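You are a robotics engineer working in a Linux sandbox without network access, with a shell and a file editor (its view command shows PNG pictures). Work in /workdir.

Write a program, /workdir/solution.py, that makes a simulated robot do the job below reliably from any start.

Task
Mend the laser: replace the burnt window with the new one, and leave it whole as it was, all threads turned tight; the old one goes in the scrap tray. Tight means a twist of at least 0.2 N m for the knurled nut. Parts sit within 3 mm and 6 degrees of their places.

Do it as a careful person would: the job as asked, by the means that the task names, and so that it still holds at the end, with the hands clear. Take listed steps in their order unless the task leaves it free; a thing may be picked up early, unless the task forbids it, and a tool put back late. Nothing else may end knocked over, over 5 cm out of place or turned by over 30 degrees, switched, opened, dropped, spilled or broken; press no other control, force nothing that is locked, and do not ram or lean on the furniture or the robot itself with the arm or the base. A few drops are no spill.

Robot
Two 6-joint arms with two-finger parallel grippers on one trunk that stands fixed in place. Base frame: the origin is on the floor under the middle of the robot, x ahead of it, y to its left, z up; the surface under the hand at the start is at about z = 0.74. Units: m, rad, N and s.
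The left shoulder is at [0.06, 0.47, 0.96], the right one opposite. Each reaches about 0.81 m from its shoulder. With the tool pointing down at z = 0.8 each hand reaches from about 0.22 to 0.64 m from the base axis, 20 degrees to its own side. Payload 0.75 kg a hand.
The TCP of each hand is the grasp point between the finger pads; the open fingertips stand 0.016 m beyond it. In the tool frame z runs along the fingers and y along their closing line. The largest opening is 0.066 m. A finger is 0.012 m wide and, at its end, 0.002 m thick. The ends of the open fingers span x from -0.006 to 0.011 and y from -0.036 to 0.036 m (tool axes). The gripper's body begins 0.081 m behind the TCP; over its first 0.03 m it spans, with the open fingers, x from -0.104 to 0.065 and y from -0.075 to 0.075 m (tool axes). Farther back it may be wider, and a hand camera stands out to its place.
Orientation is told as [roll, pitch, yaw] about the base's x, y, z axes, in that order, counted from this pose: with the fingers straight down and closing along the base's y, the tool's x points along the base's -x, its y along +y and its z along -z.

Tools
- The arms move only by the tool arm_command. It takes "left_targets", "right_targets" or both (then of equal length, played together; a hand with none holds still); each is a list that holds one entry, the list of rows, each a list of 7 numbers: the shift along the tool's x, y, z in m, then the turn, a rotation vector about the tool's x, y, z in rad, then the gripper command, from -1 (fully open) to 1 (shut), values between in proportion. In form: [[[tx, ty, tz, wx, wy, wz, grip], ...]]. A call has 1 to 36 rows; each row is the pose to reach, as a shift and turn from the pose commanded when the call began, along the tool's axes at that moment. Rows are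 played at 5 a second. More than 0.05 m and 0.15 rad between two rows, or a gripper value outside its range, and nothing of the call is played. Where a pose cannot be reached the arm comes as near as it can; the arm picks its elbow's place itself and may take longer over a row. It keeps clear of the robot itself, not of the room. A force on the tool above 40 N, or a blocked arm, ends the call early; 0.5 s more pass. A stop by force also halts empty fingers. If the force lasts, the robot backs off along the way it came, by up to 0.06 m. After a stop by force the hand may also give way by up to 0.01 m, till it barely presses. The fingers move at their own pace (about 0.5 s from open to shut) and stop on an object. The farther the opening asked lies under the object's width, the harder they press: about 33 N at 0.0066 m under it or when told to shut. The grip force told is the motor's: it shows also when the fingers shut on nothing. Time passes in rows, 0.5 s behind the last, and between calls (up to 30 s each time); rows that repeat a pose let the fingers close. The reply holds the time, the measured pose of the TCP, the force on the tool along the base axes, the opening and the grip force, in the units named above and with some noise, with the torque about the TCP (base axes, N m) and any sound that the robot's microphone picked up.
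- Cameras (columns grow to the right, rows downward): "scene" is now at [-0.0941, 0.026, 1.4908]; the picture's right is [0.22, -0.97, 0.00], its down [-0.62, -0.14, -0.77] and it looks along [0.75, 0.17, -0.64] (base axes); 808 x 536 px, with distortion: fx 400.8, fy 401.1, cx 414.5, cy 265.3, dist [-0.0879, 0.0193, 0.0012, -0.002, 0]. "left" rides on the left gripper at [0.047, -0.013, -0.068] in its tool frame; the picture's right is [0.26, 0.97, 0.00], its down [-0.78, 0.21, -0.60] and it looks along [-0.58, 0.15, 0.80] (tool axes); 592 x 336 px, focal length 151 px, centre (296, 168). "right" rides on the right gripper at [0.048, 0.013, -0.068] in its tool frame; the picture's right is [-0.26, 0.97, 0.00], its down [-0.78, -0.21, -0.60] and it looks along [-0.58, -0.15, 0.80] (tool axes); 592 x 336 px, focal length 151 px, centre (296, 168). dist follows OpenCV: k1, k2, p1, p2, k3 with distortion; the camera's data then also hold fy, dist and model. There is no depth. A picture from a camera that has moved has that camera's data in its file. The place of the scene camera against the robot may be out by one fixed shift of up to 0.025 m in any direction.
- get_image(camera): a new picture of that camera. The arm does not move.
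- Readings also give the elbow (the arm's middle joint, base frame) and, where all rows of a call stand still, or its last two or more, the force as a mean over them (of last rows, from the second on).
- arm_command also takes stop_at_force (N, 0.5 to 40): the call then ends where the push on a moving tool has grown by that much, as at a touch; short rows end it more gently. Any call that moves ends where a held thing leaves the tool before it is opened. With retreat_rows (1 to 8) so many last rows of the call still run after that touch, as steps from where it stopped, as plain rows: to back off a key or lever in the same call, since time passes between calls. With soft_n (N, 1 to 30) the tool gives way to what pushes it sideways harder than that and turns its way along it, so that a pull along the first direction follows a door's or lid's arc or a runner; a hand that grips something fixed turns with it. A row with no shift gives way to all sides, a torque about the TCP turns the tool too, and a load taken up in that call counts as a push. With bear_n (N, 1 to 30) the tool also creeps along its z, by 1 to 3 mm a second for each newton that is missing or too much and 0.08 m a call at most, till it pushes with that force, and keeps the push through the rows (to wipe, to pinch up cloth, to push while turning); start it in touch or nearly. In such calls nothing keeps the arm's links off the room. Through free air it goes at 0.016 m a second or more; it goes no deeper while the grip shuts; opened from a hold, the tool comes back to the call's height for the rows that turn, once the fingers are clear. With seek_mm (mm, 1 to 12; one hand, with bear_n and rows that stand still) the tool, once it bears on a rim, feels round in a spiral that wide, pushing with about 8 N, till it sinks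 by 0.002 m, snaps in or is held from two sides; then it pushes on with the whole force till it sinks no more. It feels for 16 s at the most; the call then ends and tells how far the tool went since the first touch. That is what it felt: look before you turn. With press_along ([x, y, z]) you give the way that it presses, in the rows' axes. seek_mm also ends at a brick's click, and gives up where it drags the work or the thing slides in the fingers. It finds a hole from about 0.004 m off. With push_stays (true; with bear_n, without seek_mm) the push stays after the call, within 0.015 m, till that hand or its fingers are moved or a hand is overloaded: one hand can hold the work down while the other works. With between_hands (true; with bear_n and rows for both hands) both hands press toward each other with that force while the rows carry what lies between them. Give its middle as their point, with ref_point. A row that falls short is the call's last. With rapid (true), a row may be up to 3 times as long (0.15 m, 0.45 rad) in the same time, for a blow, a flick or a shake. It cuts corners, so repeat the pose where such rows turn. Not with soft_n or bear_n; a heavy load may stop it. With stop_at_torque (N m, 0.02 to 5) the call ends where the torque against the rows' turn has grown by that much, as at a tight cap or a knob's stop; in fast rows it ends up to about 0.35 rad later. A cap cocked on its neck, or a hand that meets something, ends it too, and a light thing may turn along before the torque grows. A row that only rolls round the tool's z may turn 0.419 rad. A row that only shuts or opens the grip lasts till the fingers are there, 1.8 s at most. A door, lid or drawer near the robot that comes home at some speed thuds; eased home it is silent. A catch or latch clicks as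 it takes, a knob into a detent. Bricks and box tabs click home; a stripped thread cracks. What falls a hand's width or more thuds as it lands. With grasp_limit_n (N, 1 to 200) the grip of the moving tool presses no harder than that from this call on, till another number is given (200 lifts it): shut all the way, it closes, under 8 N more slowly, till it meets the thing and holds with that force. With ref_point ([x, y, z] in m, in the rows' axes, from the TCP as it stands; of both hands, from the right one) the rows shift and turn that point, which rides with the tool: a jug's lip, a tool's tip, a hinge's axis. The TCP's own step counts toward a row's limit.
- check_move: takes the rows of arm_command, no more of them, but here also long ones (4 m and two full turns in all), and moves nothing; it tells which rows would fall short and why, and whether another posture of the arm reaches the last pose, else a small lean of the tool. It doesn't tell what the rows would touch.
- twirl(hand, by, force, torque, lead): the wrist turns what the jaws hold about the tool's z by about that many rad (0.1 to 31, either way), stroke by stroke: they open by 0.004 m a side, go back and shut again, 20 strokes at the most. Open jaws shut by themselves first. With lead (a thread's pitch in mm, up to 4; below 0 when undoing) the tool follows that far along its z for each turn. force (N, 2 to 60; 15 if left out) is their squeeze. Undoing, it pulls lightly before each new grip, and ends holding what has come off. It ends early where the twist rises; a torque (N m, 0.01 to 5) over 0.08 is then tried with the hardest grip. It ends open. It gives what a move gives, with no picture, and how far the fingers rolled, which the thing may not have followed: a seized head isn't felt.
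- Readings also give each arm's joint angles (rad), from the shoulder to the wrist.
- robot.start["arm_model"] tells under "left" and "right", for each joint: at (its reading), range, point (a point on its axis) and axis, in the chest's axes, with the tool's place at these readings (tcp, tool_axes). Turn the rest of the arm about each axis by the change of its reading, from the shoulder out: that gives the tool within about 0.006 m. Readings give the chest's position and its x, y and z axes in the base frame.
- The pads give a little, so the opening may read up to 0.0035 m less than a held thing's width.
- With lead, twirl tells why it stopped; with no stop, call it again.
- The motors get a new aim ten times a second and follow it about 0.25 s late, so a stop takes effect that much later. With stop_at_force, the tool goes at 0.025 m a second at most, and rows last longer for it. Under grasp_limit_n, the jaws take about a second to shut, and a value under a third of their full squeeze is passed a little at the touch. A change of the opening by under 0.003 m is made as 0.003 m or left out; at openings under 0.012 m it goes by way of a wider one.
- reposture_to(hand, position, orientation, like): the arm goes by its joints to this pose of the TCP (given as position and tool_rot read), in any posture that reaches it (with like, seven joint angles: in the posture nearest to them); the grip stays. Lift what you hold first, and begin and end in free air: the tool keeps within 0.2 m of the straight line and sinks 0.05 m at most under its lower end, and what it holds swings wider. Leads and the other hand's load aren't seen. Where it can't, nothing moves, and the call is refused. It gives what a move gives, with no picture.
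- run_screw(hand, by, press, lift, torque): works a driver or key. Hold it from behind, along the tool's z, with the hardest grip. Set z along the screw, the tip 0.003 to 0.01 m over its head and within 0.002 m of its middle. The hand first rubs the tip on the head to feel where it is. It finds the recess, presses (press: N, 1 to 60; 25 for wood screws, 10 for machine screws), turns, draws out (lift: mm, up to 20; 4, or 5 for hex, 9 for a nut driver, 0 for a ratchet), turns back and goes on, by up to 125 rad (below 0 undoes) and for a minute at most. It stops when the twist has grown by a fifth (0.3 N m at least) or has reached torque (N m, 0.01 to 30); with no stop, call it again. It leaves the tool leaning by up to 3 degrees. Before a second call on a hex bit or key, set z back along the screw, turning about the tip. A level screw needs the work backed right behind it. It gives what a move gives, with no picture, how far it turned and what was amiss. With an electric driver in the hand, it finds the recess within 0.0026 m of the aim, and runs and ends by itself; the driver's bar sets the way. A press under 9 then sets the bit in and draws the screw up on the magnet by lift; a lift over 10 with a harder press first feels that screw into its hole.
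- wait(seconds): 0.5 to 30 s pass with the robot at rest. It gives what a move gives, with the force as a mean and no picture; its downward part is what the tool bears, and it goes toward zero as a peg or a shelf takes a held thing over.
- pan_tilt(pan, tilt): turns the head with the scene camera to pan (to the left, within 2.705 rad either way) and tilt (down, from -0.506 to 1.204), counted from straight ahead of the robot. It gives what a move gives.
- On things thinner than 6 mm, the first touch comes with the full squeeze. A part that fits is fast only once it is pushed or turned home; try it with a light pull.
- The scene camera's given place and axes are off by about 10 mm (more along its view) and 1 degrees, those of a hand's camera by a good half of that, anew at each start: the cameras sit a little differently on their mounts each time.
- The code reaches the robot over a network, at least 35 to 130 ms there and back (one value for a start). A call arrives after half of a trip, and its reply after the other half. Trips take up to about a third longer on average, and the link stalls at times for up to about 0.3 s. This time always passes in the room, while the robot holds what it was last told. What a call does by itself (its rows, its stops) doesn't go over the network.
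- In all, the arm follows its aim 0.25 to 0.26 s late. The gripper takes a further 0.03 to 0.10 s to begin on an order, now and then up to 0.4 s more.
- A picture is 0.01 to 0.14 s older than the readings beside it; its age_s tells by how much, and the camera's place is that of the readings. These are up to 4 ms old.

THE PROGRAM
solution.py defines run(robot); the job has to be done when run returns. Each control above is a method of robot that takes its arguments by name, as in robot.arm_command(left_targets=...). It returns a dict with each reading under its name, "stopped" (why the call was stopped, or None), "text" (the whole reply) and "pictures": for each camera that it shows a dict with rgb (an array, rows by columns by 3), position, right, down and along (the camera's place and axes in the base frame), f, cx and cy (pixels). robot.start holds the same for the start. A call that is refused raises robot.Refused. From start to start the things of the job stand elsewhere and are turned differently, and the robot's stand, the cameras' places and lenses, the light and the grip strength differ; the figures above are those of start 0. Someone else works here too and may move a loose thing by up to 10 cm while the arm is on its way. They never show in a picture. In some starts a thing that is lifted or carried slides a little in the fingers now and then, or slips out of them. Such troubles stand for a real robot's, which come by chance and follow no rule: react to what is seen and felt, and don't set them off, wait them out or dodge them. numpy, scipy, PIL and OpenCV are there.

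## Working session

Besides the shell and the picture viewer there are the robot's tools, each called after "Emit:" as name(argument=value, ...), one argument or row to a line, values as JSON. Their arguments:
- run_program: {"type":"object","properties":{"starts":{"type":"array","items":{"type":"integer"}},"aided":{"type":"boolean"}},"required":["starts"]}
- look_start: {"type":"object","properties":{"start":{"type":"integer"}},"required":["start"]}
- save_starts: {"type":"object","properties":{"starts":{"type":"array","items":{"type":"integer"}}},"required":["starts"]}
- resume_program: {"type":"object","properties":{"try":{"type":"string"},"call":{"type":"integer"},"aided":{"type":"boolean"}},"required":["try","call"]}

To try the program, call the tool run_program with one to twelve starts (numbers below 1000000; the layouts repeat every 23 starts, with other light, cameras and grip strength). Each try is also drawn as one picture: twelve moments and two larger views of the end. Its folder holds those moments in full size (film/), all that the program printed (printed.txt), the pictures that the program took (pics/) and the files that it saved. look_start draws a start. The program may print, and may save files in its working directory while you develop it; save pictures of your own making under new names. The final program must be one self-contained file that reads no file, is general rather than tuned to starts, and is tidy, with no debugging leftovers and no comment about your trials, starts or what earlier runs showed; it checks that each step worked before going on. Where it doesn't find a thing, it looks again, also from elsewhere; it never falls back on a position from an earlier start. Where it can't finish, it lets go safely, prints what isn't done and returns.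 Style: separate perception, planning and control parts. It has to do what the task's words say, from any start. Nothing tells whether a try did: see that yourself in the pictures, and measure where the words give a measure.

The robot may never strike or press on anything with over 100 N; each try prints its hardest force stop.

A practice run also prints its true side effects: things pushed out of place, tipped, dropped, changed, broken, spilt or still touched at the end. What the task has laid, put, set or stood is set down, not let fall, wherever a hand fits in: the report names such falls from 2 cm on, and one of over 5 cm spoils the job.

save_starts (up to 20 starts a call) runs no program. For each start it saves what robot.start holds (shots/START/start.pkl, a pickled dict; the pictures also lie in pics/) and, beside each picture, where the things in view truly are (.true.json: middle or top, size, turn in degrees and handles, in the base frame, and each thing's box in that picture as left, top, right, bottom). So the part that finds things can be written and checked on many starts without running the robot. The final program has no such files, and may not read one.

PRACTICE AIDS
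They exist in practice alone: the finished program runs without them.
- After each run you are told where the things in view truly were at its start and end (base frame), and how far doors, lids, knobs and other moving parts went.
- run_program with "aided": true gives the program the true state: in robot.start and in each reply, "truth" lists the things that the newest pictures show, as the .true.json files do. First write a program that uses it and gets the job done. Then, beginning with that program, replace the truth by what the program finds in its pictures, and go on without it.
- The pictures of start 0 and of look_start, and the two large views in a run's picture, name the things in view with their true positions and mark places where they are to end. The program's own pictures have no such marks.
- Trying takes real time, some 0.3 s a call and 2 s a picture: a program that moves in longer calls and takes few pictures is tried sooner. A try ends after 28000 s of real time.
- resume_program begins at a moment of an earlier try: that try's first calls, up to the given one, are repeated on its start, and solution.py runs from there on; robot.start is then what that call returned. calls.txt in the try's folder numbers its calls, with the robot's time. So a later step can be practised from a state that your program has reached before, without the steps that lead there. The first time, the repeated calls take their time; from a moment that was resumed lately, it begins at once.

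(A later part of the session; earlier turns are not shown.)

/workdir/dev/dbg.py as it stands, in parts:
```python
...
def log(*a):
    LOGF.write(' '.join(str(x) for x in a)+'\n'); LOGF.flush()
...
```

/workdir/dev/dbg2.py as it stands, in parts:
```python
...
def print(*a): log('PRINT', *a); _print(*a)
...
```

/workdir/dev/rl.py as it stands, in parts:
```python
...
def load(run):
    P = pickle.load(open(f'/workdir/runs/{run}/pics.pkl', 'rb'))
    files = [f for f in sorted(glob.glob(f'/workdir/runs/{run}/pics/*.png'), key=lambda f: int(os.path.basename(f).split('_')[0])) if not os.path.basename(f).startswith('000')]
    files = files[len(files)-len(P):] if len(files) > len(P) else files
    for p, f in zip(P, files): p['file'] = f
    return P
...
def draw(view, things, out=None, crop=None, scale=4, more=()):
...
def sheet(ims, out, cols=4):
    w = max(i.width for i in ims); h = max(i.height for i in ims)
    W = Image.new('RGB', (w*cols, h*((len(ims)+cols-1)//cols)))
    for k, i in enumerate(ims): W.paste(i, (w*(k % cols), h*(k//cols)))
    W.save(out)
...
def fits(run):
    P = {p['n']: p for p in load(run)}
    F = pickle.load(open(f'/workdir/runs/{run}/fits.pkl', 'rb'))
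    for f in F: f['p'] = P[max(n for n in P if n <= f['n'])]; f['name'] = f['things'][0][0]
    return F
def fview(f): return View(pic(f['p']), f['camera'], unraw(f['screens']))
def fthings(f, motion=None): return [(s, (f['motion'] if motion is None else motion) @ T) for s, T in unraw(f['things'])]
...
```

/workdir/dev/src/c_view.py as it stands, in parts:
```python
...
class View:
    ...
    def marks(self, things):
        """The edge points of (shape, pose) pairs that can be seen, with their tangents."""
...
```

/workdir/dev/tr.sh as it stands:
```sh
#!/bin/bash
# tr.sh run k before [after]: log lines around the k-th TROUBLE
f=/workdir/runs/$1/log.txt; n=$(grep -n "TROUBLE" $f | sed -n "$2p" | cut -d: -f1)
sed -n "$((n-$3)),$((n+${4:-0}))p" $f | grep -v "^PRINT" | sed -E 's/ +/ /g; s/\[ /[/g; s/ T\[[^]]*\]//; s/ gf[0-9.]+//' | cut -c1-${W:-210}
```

```bash
cd /workdir; ls runs/041_start123; cat > /tmp/t1.py <<'E'
exec(open('/workdir/dev/rl.py').read())
ims=[]
for run,ns in (('041_start123',(349,)),('041_start124',None),('041_start121',None)):
    F=fits(run)
    fs=[f for f in F if f['name']=='BODY' and len(f['things'])==1]
    print(run,[(f['n'],round(f['score'],2),len(fview(f).marks(fthings(f))[0])) for f in fs])
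    for f in fs[-6:][:2]:
        ims.append(draw(fview(f),fthings(f),scale=1))
sheet(ims,'/tmp/a.png',2)
E
python3 /tmp/t1.py
```

```text
calls.txt
film
film.png
fits.pkl
log.txt
pics
pics.pkl
printed.txt
solution.py
state06_331.py
state07_298.py
state08_269.py
state09_244.py
state10_152.py
state11_69.py
state12_38.py
041_start123 [(349, np.float64(0.96), 23), (349, np.float64(0.91), 24), (351, np.float64(0.97), 24), (351, np.float64(0.95), 24), (353, np.float64(0.96), 24), (353, np.float64(0.95), 24), (355, np.float64(0.97), 24), (355, np.float64(0.95), 24), (357, np.float64(0.98), 23), (357, np.float64(0.97), 23), (359, np.float64(0.97), 23), (359, np.float64(0.97), 23)]
041_start124 [(349, np.float64(0.95), 21), (349, np.float64(0.93), 22), (351, np.float64(0.85), 43), (353, np.float64(0.92), 51), (356, np.float64(0.91), 56), (371, np.float64(0.87), 258)]
041_start121 [(370, np.float64(0.79), 55), (372, np.float64(0.84), 54), (375, np.float64(0.86), 76), (390, np.float64(0.79), 277)]
```

View /tmp/a.png

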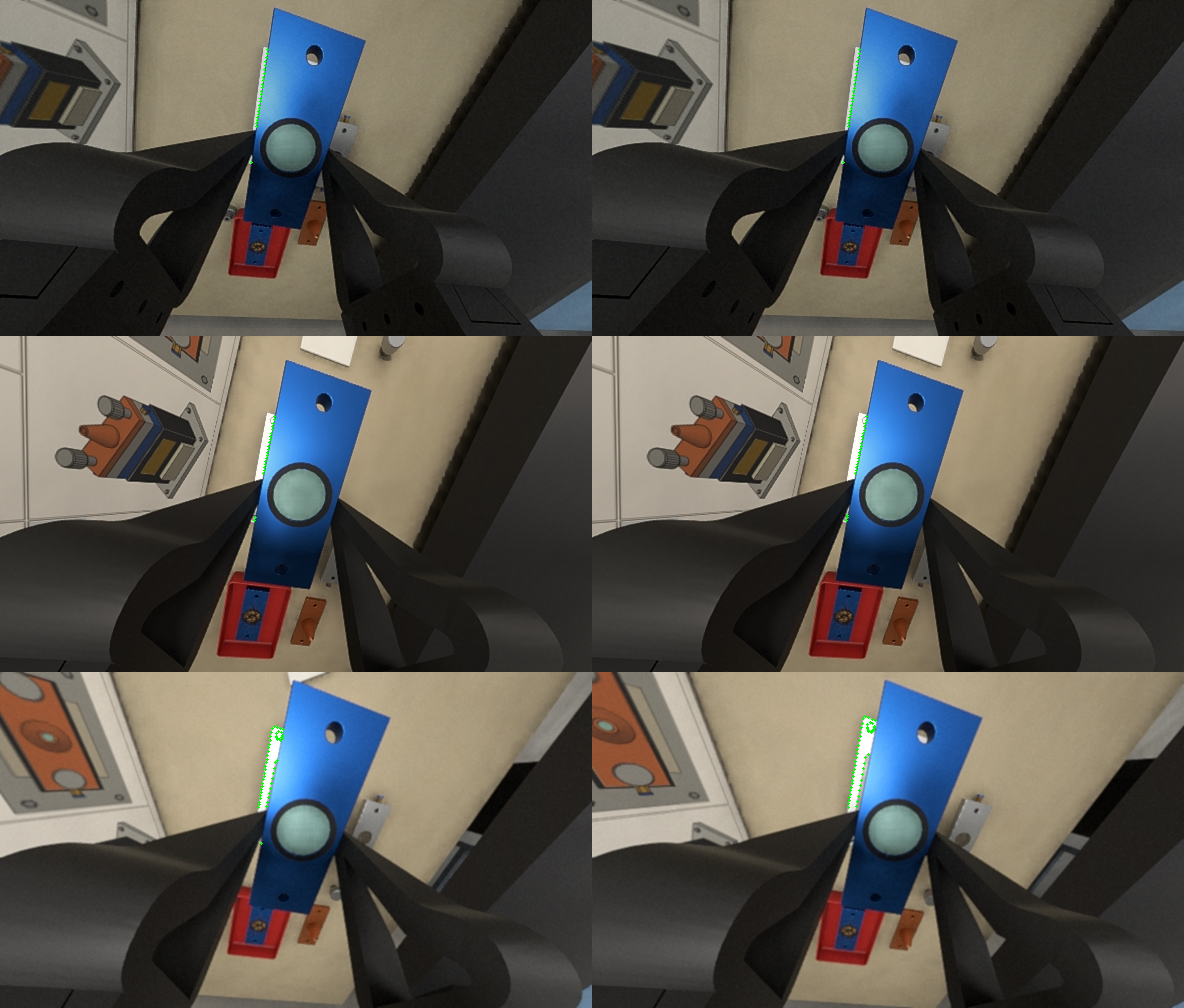

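```bash
cd /workdir; W=230 dev/tr.sh 041_start121 1 44 0; echo; W=230 dev/tr.sh 041_start121 2 16 0
```

```text
 held [378.1 368.6 764.5] [-1.2 0.2 -0.1] in [3.9 0.1 18.5] [('copp', [379.0, 371.0, 781.0], -89.0, 1)]
= pick left done in 15
#447 t853 arm l 10r [5. -1. -26.8] g1.00 p[375.8 377.5 806. ] r[-0.8 13. 85.8] F[-5.8 -0.3 -7. ] w43.7 
#448 t856 arm l 13r [24.2 -1. -100.9] g1.00 p[375.8 377.6 908.6] r[-0.9 13. 85.5] F[-5.2 0.5 -8.1] w43.7 
#449 t861 arm l 22r [245.3 -135. 55.1] g1.00 p[494.1 121.1 905.8] r[-0.4 11.5 85.9] F[-14.1 11.1 -8.6] w43.7 
#450 t863 arm l 4r [1. 0.9 -0.7] g1.00 p[494.6 118.4 906.5] r[-0.9 11.8 86.1] F[-2.5 3.7 -6.8] w43.7 
 settle True 0 [-1.5 -0.1 4.2] [-0.1 -0.3 -0.2] st 0.553
#451 image left
 fit 0.76 151 [0. -0.1 0.1] [0. 0.1 0.1]
 held [495. 110.5 891.8] [0.1 0.2 0.3] in [3.8 0. 18.4] [('copp', [494.0, 111.0, 909.0], -90.0, 1)]
 fit 0.86 58 [-0.2 -0.1 -0.2] [0.8 -0.9 0.5]
 sight True twist [-1.5 1.3 4.1] offset [-0.3 1. 1.9]
 toseat [0.7 1.2 43.6] tilt 0.4
#452 t865 arm l 7r [-1.3 0.4 14.9] g1.00 p[495.7 115.8 896.8] r[-2.1 12.5 84.9] F[9.2 -5.6 -0.7] w43.7 
#453 t866 arm l 1r [-2. -0.4 0.8] g1.00 p[495.2 116.1 895.5] r[-2. 12.4 85.2] F[8.1 -6.3 -1. ] w43.7 
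 settle True 1 [-1.3 1.2 -2.4] [0.4 0.8 0.1] st 0.548
#454 image left
 fit 0.76 151 [0. -0.1 -0. ] [0.1 -0. 0. ]
 held [495.1 109. 880.5] [-0.4 -0.9 -0.2] in [3.8 -0. 18.4] [('copp', [496.0, 109.0, 898.0], -90.0, 1)]
 fit 0.91 48 [0.1 0.1 -0. ] [-0.8 0.6 -0.6]
 sight True twist [-1.6 1.2 4.1] offset [0.5 0.3 2.4]
 toseat [2.4 -2. 33.2] tilt 1.1
#455 t868 arm l 6r [-3.7 1.3 6.6] g1.00 p[493.9 119. 886.8] r[-1. 12. 85.7] F[10.6 -7.5 -1.3] w43.7 
#456 t869 arm l 1r [2.9 0.6 -0.5] g1.00 p[493.7 118.9 886.1] r[-0.9 11.9 85.8] F[-0.2 0.5 -5.1] w43.7 
#457 t870 arm l 1r [0.4 0.3 0.3] g1.00 p[493.5 118.6 886.1] r[-0.9 11.9 85.7] F[3.2 -0.7 -2.1] w43.7 
 settle True 2 [-0.4 -0.6 0.4] [-0. -0. -0.1] st 0.547
#458 image left
 fit 0.75 151 [0.1 0. 0. ] [-0.1 -0. 0. ]
 held [493.9 110.9 871.6] [0.1 0.1 0.1] in [3.8 0. 18.4] [('copp', [494.0, 111.0, 888.0], -90.0, 1)]
 fit 0.86 57 [-0.1 -0. -0. ] [0.1 -0.1 0.1]
 sight True twist [-1.6 1.2 4.2] offset [0.4 0.5 2.3]
 toseat [0.3 0.8 23.7] tilt 0.2
#459 t873 arm l 7r [-2.1 0.9 11.7] g1.00 p[493.7 116.6 880.9] r[-1.9 12.7 85.3] F[12.8 -7.3 7.2] w43.7 
#460 image left
 fit 0.74 151 [0.7 -0. 0. ] [-0. 0.1 0. ]
 held [494.3 108.9 866.4] [0. -0.9 0.1] in [3.7 0. 18.3] [('copp', [494.0, 109.0, 883.0], -90.0, 1)]
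#461 t875 arm l 5r [-3.3 -0.8 4.1] g1.00 p[493.5 116.7 880.8] r[-1.8 13.3 85.3] F[-1.7 1.8 2.9] w43.7 
#462 image left
 fit 0.74 152 [0.6 0. 0. ] [0. 0.1 0. ]
 held [494. 108.9 866.4] [0. -0.7 0.1] in [3.7 0. 18.3] [('copp', [494.0, 109.0, 883.0], -90.0, 0)]
#463 t877 arm l 5r [-2.5 0.8 8.8] g1.00 p[493.7 116.8 880.4] r[-1.6 14.2 85.3] F[8.4 -3.8 14.6] w43.7 
#464 image left
 fit 0.75 152 [0.8 -0. -0. ] [0. 0.1 -0. ]
 held [494.2 108.9 866.1] [-0. -0.6 0. ] in [3.6 0. 18.3] [('copp', [494.0, 109.0, 883.0], -90.0, 0)]
!! TROUBLE in put_on: the nozzle does not go onto the studs

 held [493.6 111. 871.6] [0.2 0.4 0. ] in [3.6 0. 18.3] [('copp', [494.0, 111.0, 889.0], -90.0, 1)]
 fit 0.87 75 [-0.1 -0. 0. ] [-0.3 -0.2 0.1]
 sight True twist [-1.7 1.2 4. ] offset [0.9 0.8 2.3]
 toseat [0.3 0.9 23.8] tilt 0.4
#479 t898 arm l 7r [-3.4 2.1 12.7] g1.00 p[494.2 116.6 880.9] r[-1.7 14.6 85.3] F[15.4 -10. 4.4] w43.7 
#480 image left
 fit 0.75 152 [0.5 0. 0. ] [-0. 0.1 -0. ]
 held [495.2 108.8 866.7] [-0.1 -0.7 -0.1] in [3.5 0. 18.3] [('copp', [495.0, 109.0, 884.0], -90.0, 0)]
#481 t899 arm l 2r [-3.8 -0.4 4.3] g1.00 p[494.1 116.7 880.8] r[-2.6 15.4 85.3] F[15.6 -9.7 6.5] w43.9 
#482 image left
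 fit 0.75 152 [0.6 0.1 0. ] [-0.1 0. -0.4]
 held [495.3 108.7 866.3] [-0.3 -1.4 0.2] in [3.4 0.1 18.6] [('copp', [495.0, 109.0, 884.0], -90.0, 1)]
#483 t901 arm l 5r [-0.7 0. 2.6] g1.00 p[494.4 116.6 880.6] r[-2. 16. 85.5] F[7.4 -4.4 5.3] w43.7 
#484 image left
 fit 0.77 152 [0.5 0.1 0. ] [-0. 0.1 0.1]
 held [495.5 108.5 866.2] [-0.3 -0.8 0.2] in [3.3 0.1 18.6] [('copp', [495.0, 109.0, 884.0], -90.0, 0)]
!! TROUBLE in put_on: the nozzle does not go onto the studs
```

```bash
cd /workdir; grep -E "^= search|^  found" runs/041_start123/log.txt | grep -i -E "knur|nut" | cut -c1-250; python3 - <<'E'
import pickle,collections
for s in (118,121,123,124,129,132):
    P=pickle.load(open(f'/workdir/runs/041_start{s}/pics.pkl','rb'))
    d=collections.defaultdict(set)
    for p in P:
        for t in p['truth'] or []:
            if 'yaw' in t: d[t['name']].add(round(t['yaw']/30)*30)
    print(s,{k:sorted(v) for k,v in d.items() if len(v)>1})
print(P[-1]['truth'])
E
```

```text
= search left nut [470.8  38.8 740. ] [ 0.  0. -0.] [('knur', [515.0, 306.0, 753.0], -132.0, 180), ('knur', [443.0, 62.0, 868.0], -90.0, 0)]
  found [446.5 249.3 740.6] [-0. -0. -0.] [('knur', [515.0, 306.0, 753.0], -132.0, 180), ('knur', [447.0, 252.0, 753.0], 105.0, 0)]
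118 {'new window': [0, 90], 'knurled nut': [-180, -120, -90, 60], 'burnt window': [-90, -60]}
121 {'new window': [-180, -90], 'knurled nut': [-90, 60, 90, 120]}
123 {'new window': [-120, -90, 150], 'knurled nut': [-120, -90, 60, 120]}
124 {'knurled nut': [-180, -120, -90, 60]}
129 {'knurled nut': [-90, 30, 60, 90, 120]}
132 {'new window': [0, 120], 'knurled nut': [-120, -90, 0, 60, 90]}
[{'name': 'new window', 'centre': [0.298, 0.009, 0.746], 'size': [0.12, 0.044, 0.013], 'yaw': -1.0, 'tilt': 0, 'foot_top_z': [0.74, 0.753]}, {'name': 'air jet block', 'centre': [0.321, 0.139, 0.747], 'size': [0.142, 0.044, 0.014], 'yaw': -94.0, 'tilt': 0, 'foot_top_z': [0.74, 0.754]}, {'name': 'copper nozzle', 'centre': [0.323, 0.316, 0.758], 'size': [0.12, 0.044, 0.036], 'yaw': -94.0, 'tilt': 0, 'foot_top_z': [0.74, 0.776]}, {'name': 'knurled nut', 'centre': [0.415, 0.15, 0.753], 'size': [0.026, 0.026, 0.026], 'yaw': 101.0, 'tilt': 0, 'foot_top_z': [0.74, 0.766]}, {'name': 'knurled nut', 'centre': [0.421, -0.136, 0.753], 'size': [0.026, 0.026, 0.026], 'yaw': 9.0, 'tilt': 0, 'foot_top_z': [0.74, 0.766]}, {'name': 'burnt window', 'centre': [0.451, 0.279, 0.75], 'size': [0.12, 0.044, 0.013], 'yaw': -91.0, 'tilt': 0, 'foot_top_z': [0.744, 0.757]}, {'name': 'scrap tray', 'top': [0.447, 0.28, 0.744], 'size': [0.16, 0.1], 'yaw': -90.0}, {'name': 'clean pad', 'centre': [0.321, -0.113, 0.742], 'size': [0.15, 0.074, 0.004], 'yaw': -89.0, 'tilt': 0, 'foot_top_z': [0.74, 0.744]}, {'name': 'scrap tray', 'centre': [0.447, 0.28, 0.755], 'size': [0.17, 0.11, 0.03], 'yaw': -90.0, 'tilt': 0, 'foot_top_z': [0.74, 0.77]}]
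```

View /workdir/runs/041_start123/film.png

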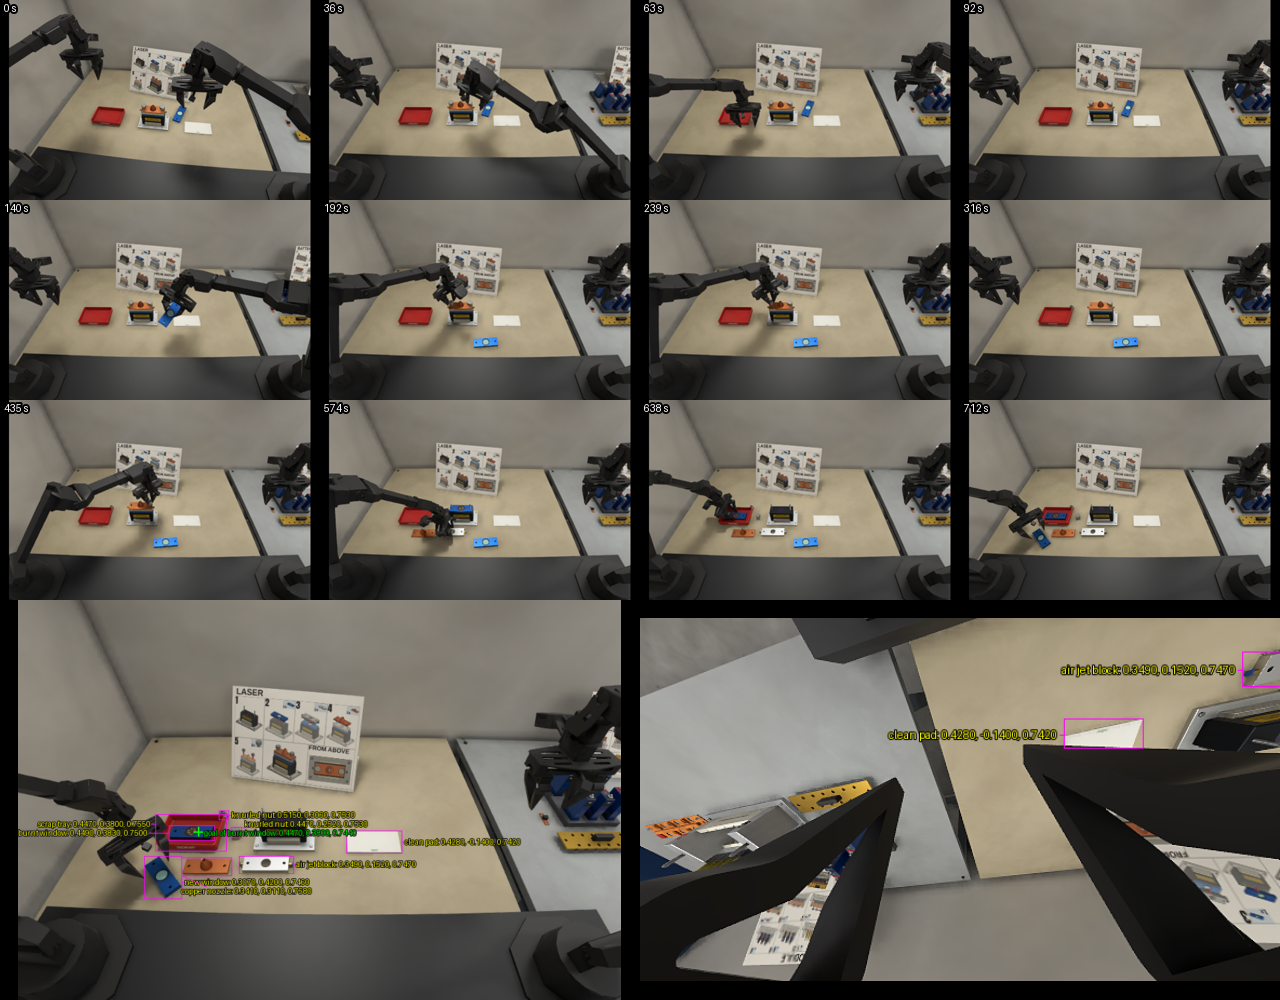

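```bash
cd /workdir; cat > /tmp/t1.py <<'E'
exec(open('/workdir/dev/rl.py').read())
ims=[]
F=fits('041_start124')
fs=[f for f in F if f['name']=='BLOCK']
print([(f['n'],round(f['score'],2)) for f in fs])
for f in (fs[3],fs[4]): ims.append(Image.fromarray(fview(f).rgb))
P=load('041_start123')
sc=[p for p in P if p['cam']=='scene']
for p in (sc[-1],):
    im=Image.open(p['file']).crop((150,230,446,398)).resize((592,336),Image.BICUBIC); ims.append(im)
F=fits('041_start118')
f=[f for f in F if f['name']=='WINDOW' and f['p']['cam']!='scene'][-1]
ims.append(Image.fromarray(fview(f).rgb))
sheet(ims,'/tmp/a.png',2)
E
python3 /tmp/t1.py
```

```text
[(276, np.float64(0.84)), (282, np.float64(0.88)), (288, np.float64(0.86)), (294, np.float64(0.89)), (378, np.float64(0.89)), (380, np.float64(0.92)), (384, np.float64(0.9)), (389, np.float64(0.91)), (391, np.float64(0.93)), (394, np.float64(0.92)), (396, np.float64(0.9)), (400, np.float64(0.72)), (406, np.float64(0.8))]
```

View /tmp/a.png

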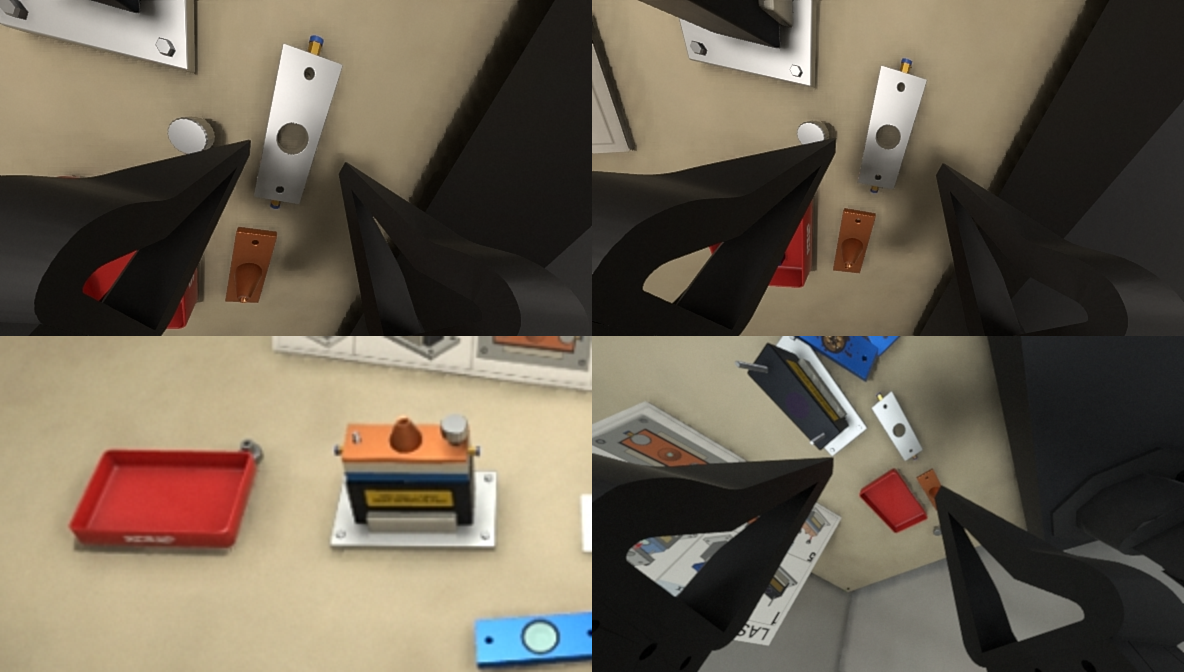

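```bash
cd /workdir; W=260 dev/tr.sh 041_start132 1 9 0; echo; W=260 dev/tr.sh 041_start132 4 9 0; echo;  W=260 dev/tr.sh 041_start132 6 9 0; echo; grep -n -B12 "lies awkwardly" runs/041_start124/log.txt | grep -v "^[0-9]*-#" | cut -c1-200;  grep -E "held|found" runs/041_start124/log.txt | grep copp | cut -c1-200
```

```text
#303 image left
 fit 0.79 150 [-0.3 0.2 -0. ] [0. -0. -0.2]
 held [328.5 320.1 772.7] [-0.5 -0.4 0.3] in [3.7 0. 18.1] [('copp', [325.0, 318.0, 789.0], -94.0, 1)]
#304 t606 arm l 5r [-4.8 0.6 20.9] g1.00 p[326.6 326.1 772.2] r[3.6 15.8 87.9] F[-1.5 0.4 -4.4] w43.8 
 settle True 0 [-0.7 1.7 -2.5] [0.1 0.1 0.3] st 0.295
#305 t609 arm l 11r [-5.2 -0.7 13.3] g1.00 p[327.6 326.5 760.7] r[3.4 16. 87.7] F[-7.9 0.5 1. ] w43.9 
#306 t610 arm l 4r [-0.6 -0. 3. ] g1.00 p[328.9 326.2 760.5] r[3.1 16.2 87.8] F[-10.8 3.9 14.4] w43.9 
 touch 0.8 2
#307 t611 arm l 2r [0. 0. 0.] g-0.77 p[325.8 326.4 761. ] r[3.6 16. 87.8] F[-0.3 0.1 -0.1] w48.4 stopped in row 1 (left hand): the force on the tool passed its limit at 46 N (the readings are from after the stop); the commanded pose is now the measured one 
!! TROUBLE in lay: the left arm did not get through

 fit 0.89 114 [1.1 0.2 2.8] [-14. -1.4 -3.1]
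 found [303.8 27. 735.1] [0.7 -1.3 -87.2] [('new ', [298.0, 9.0, 746.0], -1.0, 0), ('burn', [451.0, 279.0, 750.0], -91.0, 0)]
#434 t846 arm l 12r [-15. -15.3 51.5] g-0.92 p[299.1 26.3 789.7] r[2.3 12.7 -179.7] F[2. -1. -0.3] w63.3 
 settle True 0 [-2.4 -0. -2.1] [0. 0.6 0.1] st 0.478
#435 image left
 fit 0.89 114 [-0. 1.3 0.7] [0.4 2.5 -0.6]
 found [306.3 26.7 734.6] [1.7 -0.3 -86.5] [('new ', [298.0, 9.0, 746.0], -1.0, 0), ('burn', [451.0, 279.0, 750.0], -91.0, 0)]
#436 t850 arm l 14r [-3.4 2.4 29.5] g-0.92 p[300.5 21.9 766.2] r[1.2 12.7 179.4] F[-4.4 11.3 11.9] w63.3 
#437 t851 arm l 4r [-2.6 -4.9 6. ] g-0.92 p[300.6 21.9 766.4] r[1.2 12.7 179.4] F[-2.9 7.3 14.3] w63.3 ["left hand out of reach, approached as far as the arm can: row 1 (row 1: the arm would meet the robot's body; short by 0.009 m and 0.017 rad)"]
!! TROUBLE in settle: the left arm did not get through

 fit 0.92 162 [0.1 -0. 0.9] [0.1 -0.3 0.2]
= search new window [302.7 11.9 740. ] [0. 0. -89.1] [('new ', [298.0, 9.0, 746.0], -1.0, 0), ('burn', [451.0, 279.0, 750.0], -91.0, 0)]
#464 t909 arm l 2r [0. 0. 0.] g-0.92 p[283.1 419.9 1057.3] r[-2.3 2.5 -3.2] F[-6.2 0.7 -5. ] w66.0 
#465 t915 arm l 23r [-35.3 -341.5 128.7] g-0.92 p[295.1 72.8 940.7] r[5.1 6.8 -153.9] F[-5.1 11.2 -0.5] w66.0 
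#466 t917 arm l 8r [-27.6 56.7 15.1] g-0.92 p[294.5 11.8 918.9] r[1.2 10.6 177.6] F[-4.1 9.2 -4.2] w66.0 
#467 t919 arm l 10r [-14. -3.4 78.5] g-0.92 p[296.1 10.4 842.8] r[1.8 11.1 178.2] F[0.1 0.4 0.8] w66.0 
#468 image left
 fit 0.88 114 [1.1 0.1 1.8] [-15.3 1. -4.7]
 found [303.4 27.3 735.3] [1. -0.8 -87.2] [('new ', [298.0, 9.0, 746.0], -1.0, 0), ('burn', [451.0, 279.0, 750.0], -91.0, 0)]
!! TROUBLE in pick: the new window has been moved

690-  settle True 5 [ 0.7 -0.5  0.1] [ 0.2  1.2 -0.2] st 0.305
694-  touch -3.3 3
698-   fit 0.85 165 [ 1.  -1.3 -0.6] [-0.  -0.6 -2.6]
699-  found [338.4 307.9 737.4] [ 1.  -1.3 -0.2] [('copp', [336.0, 307.0, 758.0], -93.0, 0)]
700-= lay left done in 14
701:PRINT The nozzle: the nozzle lies awkwardly; trying again.
  held [442.9  11.7 847.7] [-0.1 -0.1  0.2] in [ 3.2 -0.1 18.2] [('copp', [443.0, 10.0, 865.0], -90.0, 0)]
  held [442.2  13.  874.2] [1.1 1.  0. ] in [ 3.2 -0.  18.1] [('copp', [443.0, 11.0, 891.0], -90.0, 1)]
  held [342.  299.6 776.9] [-0.5 -1.3  0.5] in [ 3.1 -0.1 18.1] [('copp', [338.0, 298.0, 796.0], -92.0, 2)]
  found [338.6 297.7 738.6] [ 0.7 -1.5  0.1] [('copp', [333.0, 295.0, 758.0], -93.0, 0)]
  found [335.1 295.9 737.2] [ 0.7 -1.3 -0.3] [('copp', [333.0, 295.0, 758.0], -93.0, 0)]
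  found [335.  297.4 737. ] [ 1.1 -1.7  0.2] [('copp', [333.0, 295.0, 758.0], -93.0, 0)]
  held [338.3 297.7 761.2] [ 0.8 -2.4  0.5] in [ 2.3 -0.1 18.6] [('copp', [337.0, 296.0, 782.0], -92.0, 1)]
  held [336.2 308.9 770.3] [ 0.1 -0.2  0.3] in [ 2.3 -0.1 18.6] [('copp', [335.0, 309.0, 791.0], -93.0, 2)]
  found [338.4 307.9 737.4] [ 1.  -1.3 -0.2] [('copp', [336.0, 307.0, 758.0], -93.0, 0)]
  found [342.1 307.8 739.2] [ 0.8 -1.4 -0.5] [('copp', [336.0, 307.0, 758.0], -93.0, 0)]
  found [341.4 309.5 738. ] [ 1.  -1.8 -0.1] [('copp', [336.0, 307.0, 758.0], -93.0, 0)]
  held [343.1 309.3 759.3] [ 1.7 -2.7  0.6] in [ 2.6 -0.1 18.7] [('copp', [338.0, 307.0, 780.0], -93.0, 1)]
  held [442.   11.7 898. ] [ 0.1 -0.1  0.3] in [ 2.5 -0.1 18.7] [('copp', [443.0, 10.0, 915.0], -90.0, 0)]
  held [442.   12.6 876.4] [0.5 0.2 0.3] in [ 2.5 -0.2 18.5] [('copp', [443.0, 12.0, 893.0], -90.0, 1)]
  held [441.9  12.  871.9] [ 0.2  0.1 -0. ] in [ 2.5 -0.2 18.6] [('copp', [443.0, 11.0, 889.0], -90.0, 0)]
  held [443.    9.8 867. ] [ 0.1 -0.5  0. ] in [ 2.4 -0.2 18.5] [('copp', [444.0, 9.0, 883.0], -90.0, 0)]
  held [443.4   9.9 866.9] [ 0.2 -0.4  0.3] in [ 2.3 -0.1 18.5] [('copp', [444.0, 9.0, 883.0], -90.0, 0)]
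  held [442.5  10.8 854.8] [-0.2 -0.7  0.2] in [ 2.3 -0.2 18.6] [('copp', [443.0, 10.0, 871.0], -90.0, 0)]
  held [442.5  10.8 854.8] [-0.2 -0.6  0.2] in [ 2.3 -0.2 18.6] [('copp', [443.0, 10.0, 871.0], -90.0, 0)]
```

```bash
cd /workdir; cat > /tmp/t1.py <<'E'
exec(open('/workdir/dev/rl.py').read())
np.set_printoptions(precision=1)
for run,a,b in (('041_start121',450,500),('041_start129',440,490)):
  P=load(run)
  for p in P:
    if a<=p['n']<=b and p['cam']=='left':
        print(p['n'], np.array(p['read']['left_joint angles'])*1000, np.array(p['read']['left_position'])*1000, np.degrees(p['read']['left_tool_rot']))
  print()
E
python3 /tmp/t1.py; sed -n 459p runs/041_start121/calls.txt | cut -c1-900
```

```text
451 [ 621.  696.    0. 1042.  173. 1285. 2086.] [494.6 118.4 906.5] [-0.9 11.8 86.1]
454 [ 623.  696.    0. 1080.  178. 1227. 2065.] [495.2 116.1 895.5] [-2.  12.4 85.2]
458 [ 621.  709.    0. 1089.  180. 1225. 2068.] [493.5 118.6 886.1] [-0.9 11.9 85.7]
460 [ 623.  703.    0. 1121.  187. 1180. 2054.] [493.7 116.6 880.9] [-1.9 12.7 85.3]
462 [ 618.  700.    0. 1127.  199. 1173. 2046.] [493.5 116.7 880.8] [-1.8 13.3 85.3]
464 [ 613.  698.    0. 1134.  216. 1166. 2033.] [493.7 116.8 880.4] [-1.6 14.2 85.3]
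467 [ 611.  696.    0. 1096.  215. 1234. 2053.] [491.4 119.2 891.5] [ 0.1 13.5 86.1]
471 [ 611.  682.    0. 1065.  213. 1276. 2056.] [492.  118.5 908.3] [-0.1 13.6 85.7]
474 [ 613.  682.    0. 1124.  216. 1194. 2042.] [492.2 118.2 891.8] [-1.4 14.2 85.6]
478 [ 609.  698.    0. 1114.  216. 1203. 2042.] [493.1 118.8 885.9] [-0.6 13.8 85.8]
480 [ 611.  695.    0. 1138.  223. 1159. 2028.] [494.2 116.6 880.9] [-1.7 14.6 85.3]
482 [ 609.  681.    0. 1168.  232. 1126. 2021.] [494.1 116.7 880.8] [-2.6 15.4 85.3]
484 [ 604.  686.    0. 1162.  246. 1133. 2012.] [494.4 116.6 880.6] [-2.  16.  85.5]
487 [ 602.  670.    0. 1126.  239. 1206. 2030.] [491.9 119.8 898.6] [-0.8 15.3 85.8]
490 [ 602.  670.    0. 1093.  232. 1250. 2039.] [492.1 120.  907.8] [-0.3 14.8 85.7]
493 [ 604.  670.    0. 1152.  241. 1164. 2019.] [492.3 118.2 891.3] [-1.7 15.7 85.4]
495 [ 604.  670.    0. 1173.  244. 1134. 2019.] [493.  118.  885.8] [-2.1 16.  85.7]
497 [ 604.  702.    0. 1169.  248. 1136. 2007.] [491.1 119.2 869.3] [-0.7 15.2 85.5]
498 [ 604.  702.    0. 1169.  248. 1136. 2007.] [491.1 119.2 869.3] [-0.7 15.2 85.5]

443 [ 824.  272.    0. 2035.  284.  641. 2126.] [308.4 152.7 839. ] [-2.  15.3 86.5]
445 [ 822.  394.    0. 2065.  351.  494. 2046.] [309.1 153.9 788.8] [-2.2 15.2 86.6]
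449 [ 827.  415.    0. 2065.  353.  469. 2053.] [309.5 152.7 781.1] [-2.5 15.1 87. ]
454 [ 620.  660.    0. 1091.  202. 1230. 2098.] [492.8 115.2 912.8] [-1.9 14.2 87.5]
456 [ 620.  674.    0. 1124.  215. 1182. 2086.] [492.9 113.3 896.8] [-1.9 14.8 87.6]
459 [ 618.  682.    0. 1131.  218. 1166. 2079.] [493.5 113.1 890.5] [-1.9 14.9 87.5]
461 [ 618.  688.    0. 1140.  218. 1145. 2077.] [494.5 113.  884.4] [-2.2 15.  87.5]
463 [ 614.  688.    0. 1145.  230. 1134. 2066.] [495.7 112.2 884.3] [-2.3 15.7 87.5]
465 [ 611.  684.    0. 1157.  246. 1114. 2056.] [496.6 111.4 883.5] [-2.6 16.7 87.5]
469 [ 607.  670.    0. 1131.  250. 1183. 2059.] [492.2 114.7 897.3] [-0.9 16.2 87.5]
472 [ 607.  656.    0. 1107.  239. 1213. 2075.] [493.  114.5 912.4] [-1.3 16.1 87.7]
475 [ 607.  670.    0. 1140.  241. 1164. 2068.] [494.2 114.9 895.3] [-1.6 16.1 87.9]
478 [ 609.  670.    0. 1166.  248. 1126. 2053.] [494.  113.8 888.1] [-2.2 16.6 87.4]
480 [ 609.  696.    0. 1162.  246. 1124. 2051.] [493.1 114.6 875. ] [-1.2 15.9 87.6]
482 [ 611.  696.    0. 1190.  250. 1082. 2042.] [493.1 113.5 867.4] [-2.  16.3 87.3]
488 [ 616.  646.    0. 1030.  206. 1304. 2114.] [493.2 114.4 939.4] [-1.7 14.7 87.8]

459 872.6 s arm_command
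```

```bash
cd /workdir; python3 - <<'E'
import re,glob
for f in sorted(glob.glob('runs/03[5-9]*/log.txt')+glob.glob('runs/04*/log.txt')):
    L=open(f).read().split('\n'); out=[]
    calls=[]
    for l in L:
        m=re.match(r'#\d+ t\d+ arm .*? p\[\s*([-\d.]+)\s+([-\d.]+)\s+([-\d.]+)\s*\]',l)
        if m: calls.append(float(m.group(3)))
        m=re.match(r'  free (\w+) (\d+)',l)
        if m:
            n=int(m.group(2)); z0=calls[-n-1]
            zs=[round(z-z0,1) for z in calls[-n:]]
            out.append(('T' if m.group(1)=='True' else 'f')+str(zs[:1] if n==2 and m.group(1)!='True' else zs))
    print(f.split('/')[1],' '.join(out))
E
```

```text
035_start0 
036_start0 
036_start5 
037_start0 f[0.2] f[0.2] f[0.2] f[0.2] T[3.0, 11.2] f[0.2] f[0.1] f[0.5] f[0.3] T[9.5, 19.4]
037_start5 f[0.2] f[0.3] f[0.2] f[0.2] f[3.4, 7.5, 0.0] f[2.0] f[5.7, 8.3, 0.2] f[3.5, 6.9, 0.0] T[4.6, 9.6] f[0.3] f[0.3] f[0.4] f[0.2] T[6.1, 10.4]
038_start5 
039_start5 
040_start5 
041_start118 f[0.3] f[0.1] f[0.3] f[0.1] f[1.1] T[4.7, 11.4] f[0.4] f[0.3] f[0.3] f[0.3] T[9.9, 18.0]
041_start121 f[0.2] f[0.3] f[0.2] f[0.3] T[5.5, 10.6] f[0.2] f[0.2] f[0.1] f[0.1] T[5.3, 16.3]
041_start123 f[0.2] f[0.3] f[0.2] f[0.4] f[4.0, 6.5, 4.8] f[0.2] f[0.3] f[0.2] f[0.2] T[5.4, 9.5]
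041_start124 f[0.2] f[0.4] f[0.2] f[0.4] f[1.5] T[5.1, 10.0] f[0.3] f[0.3] f[0.1] f[0.2] T[4.2, 15.5]
041_start129 f[0.6] f[0.4] f[0.3] f[0.2] T[6.5, 11.2] f[0.4] f[0.6] f[0.1] f[0.2] T[9.4, 14.4]
041_start132 f[0.2] f[0.3] f[0.4] f[0.3] T[4.4, 13.0] f[0.4] f[0.0] f[0.1] f[0.3] f[5.6, 7.8, -0.7] T[3.3, 12.8]
```

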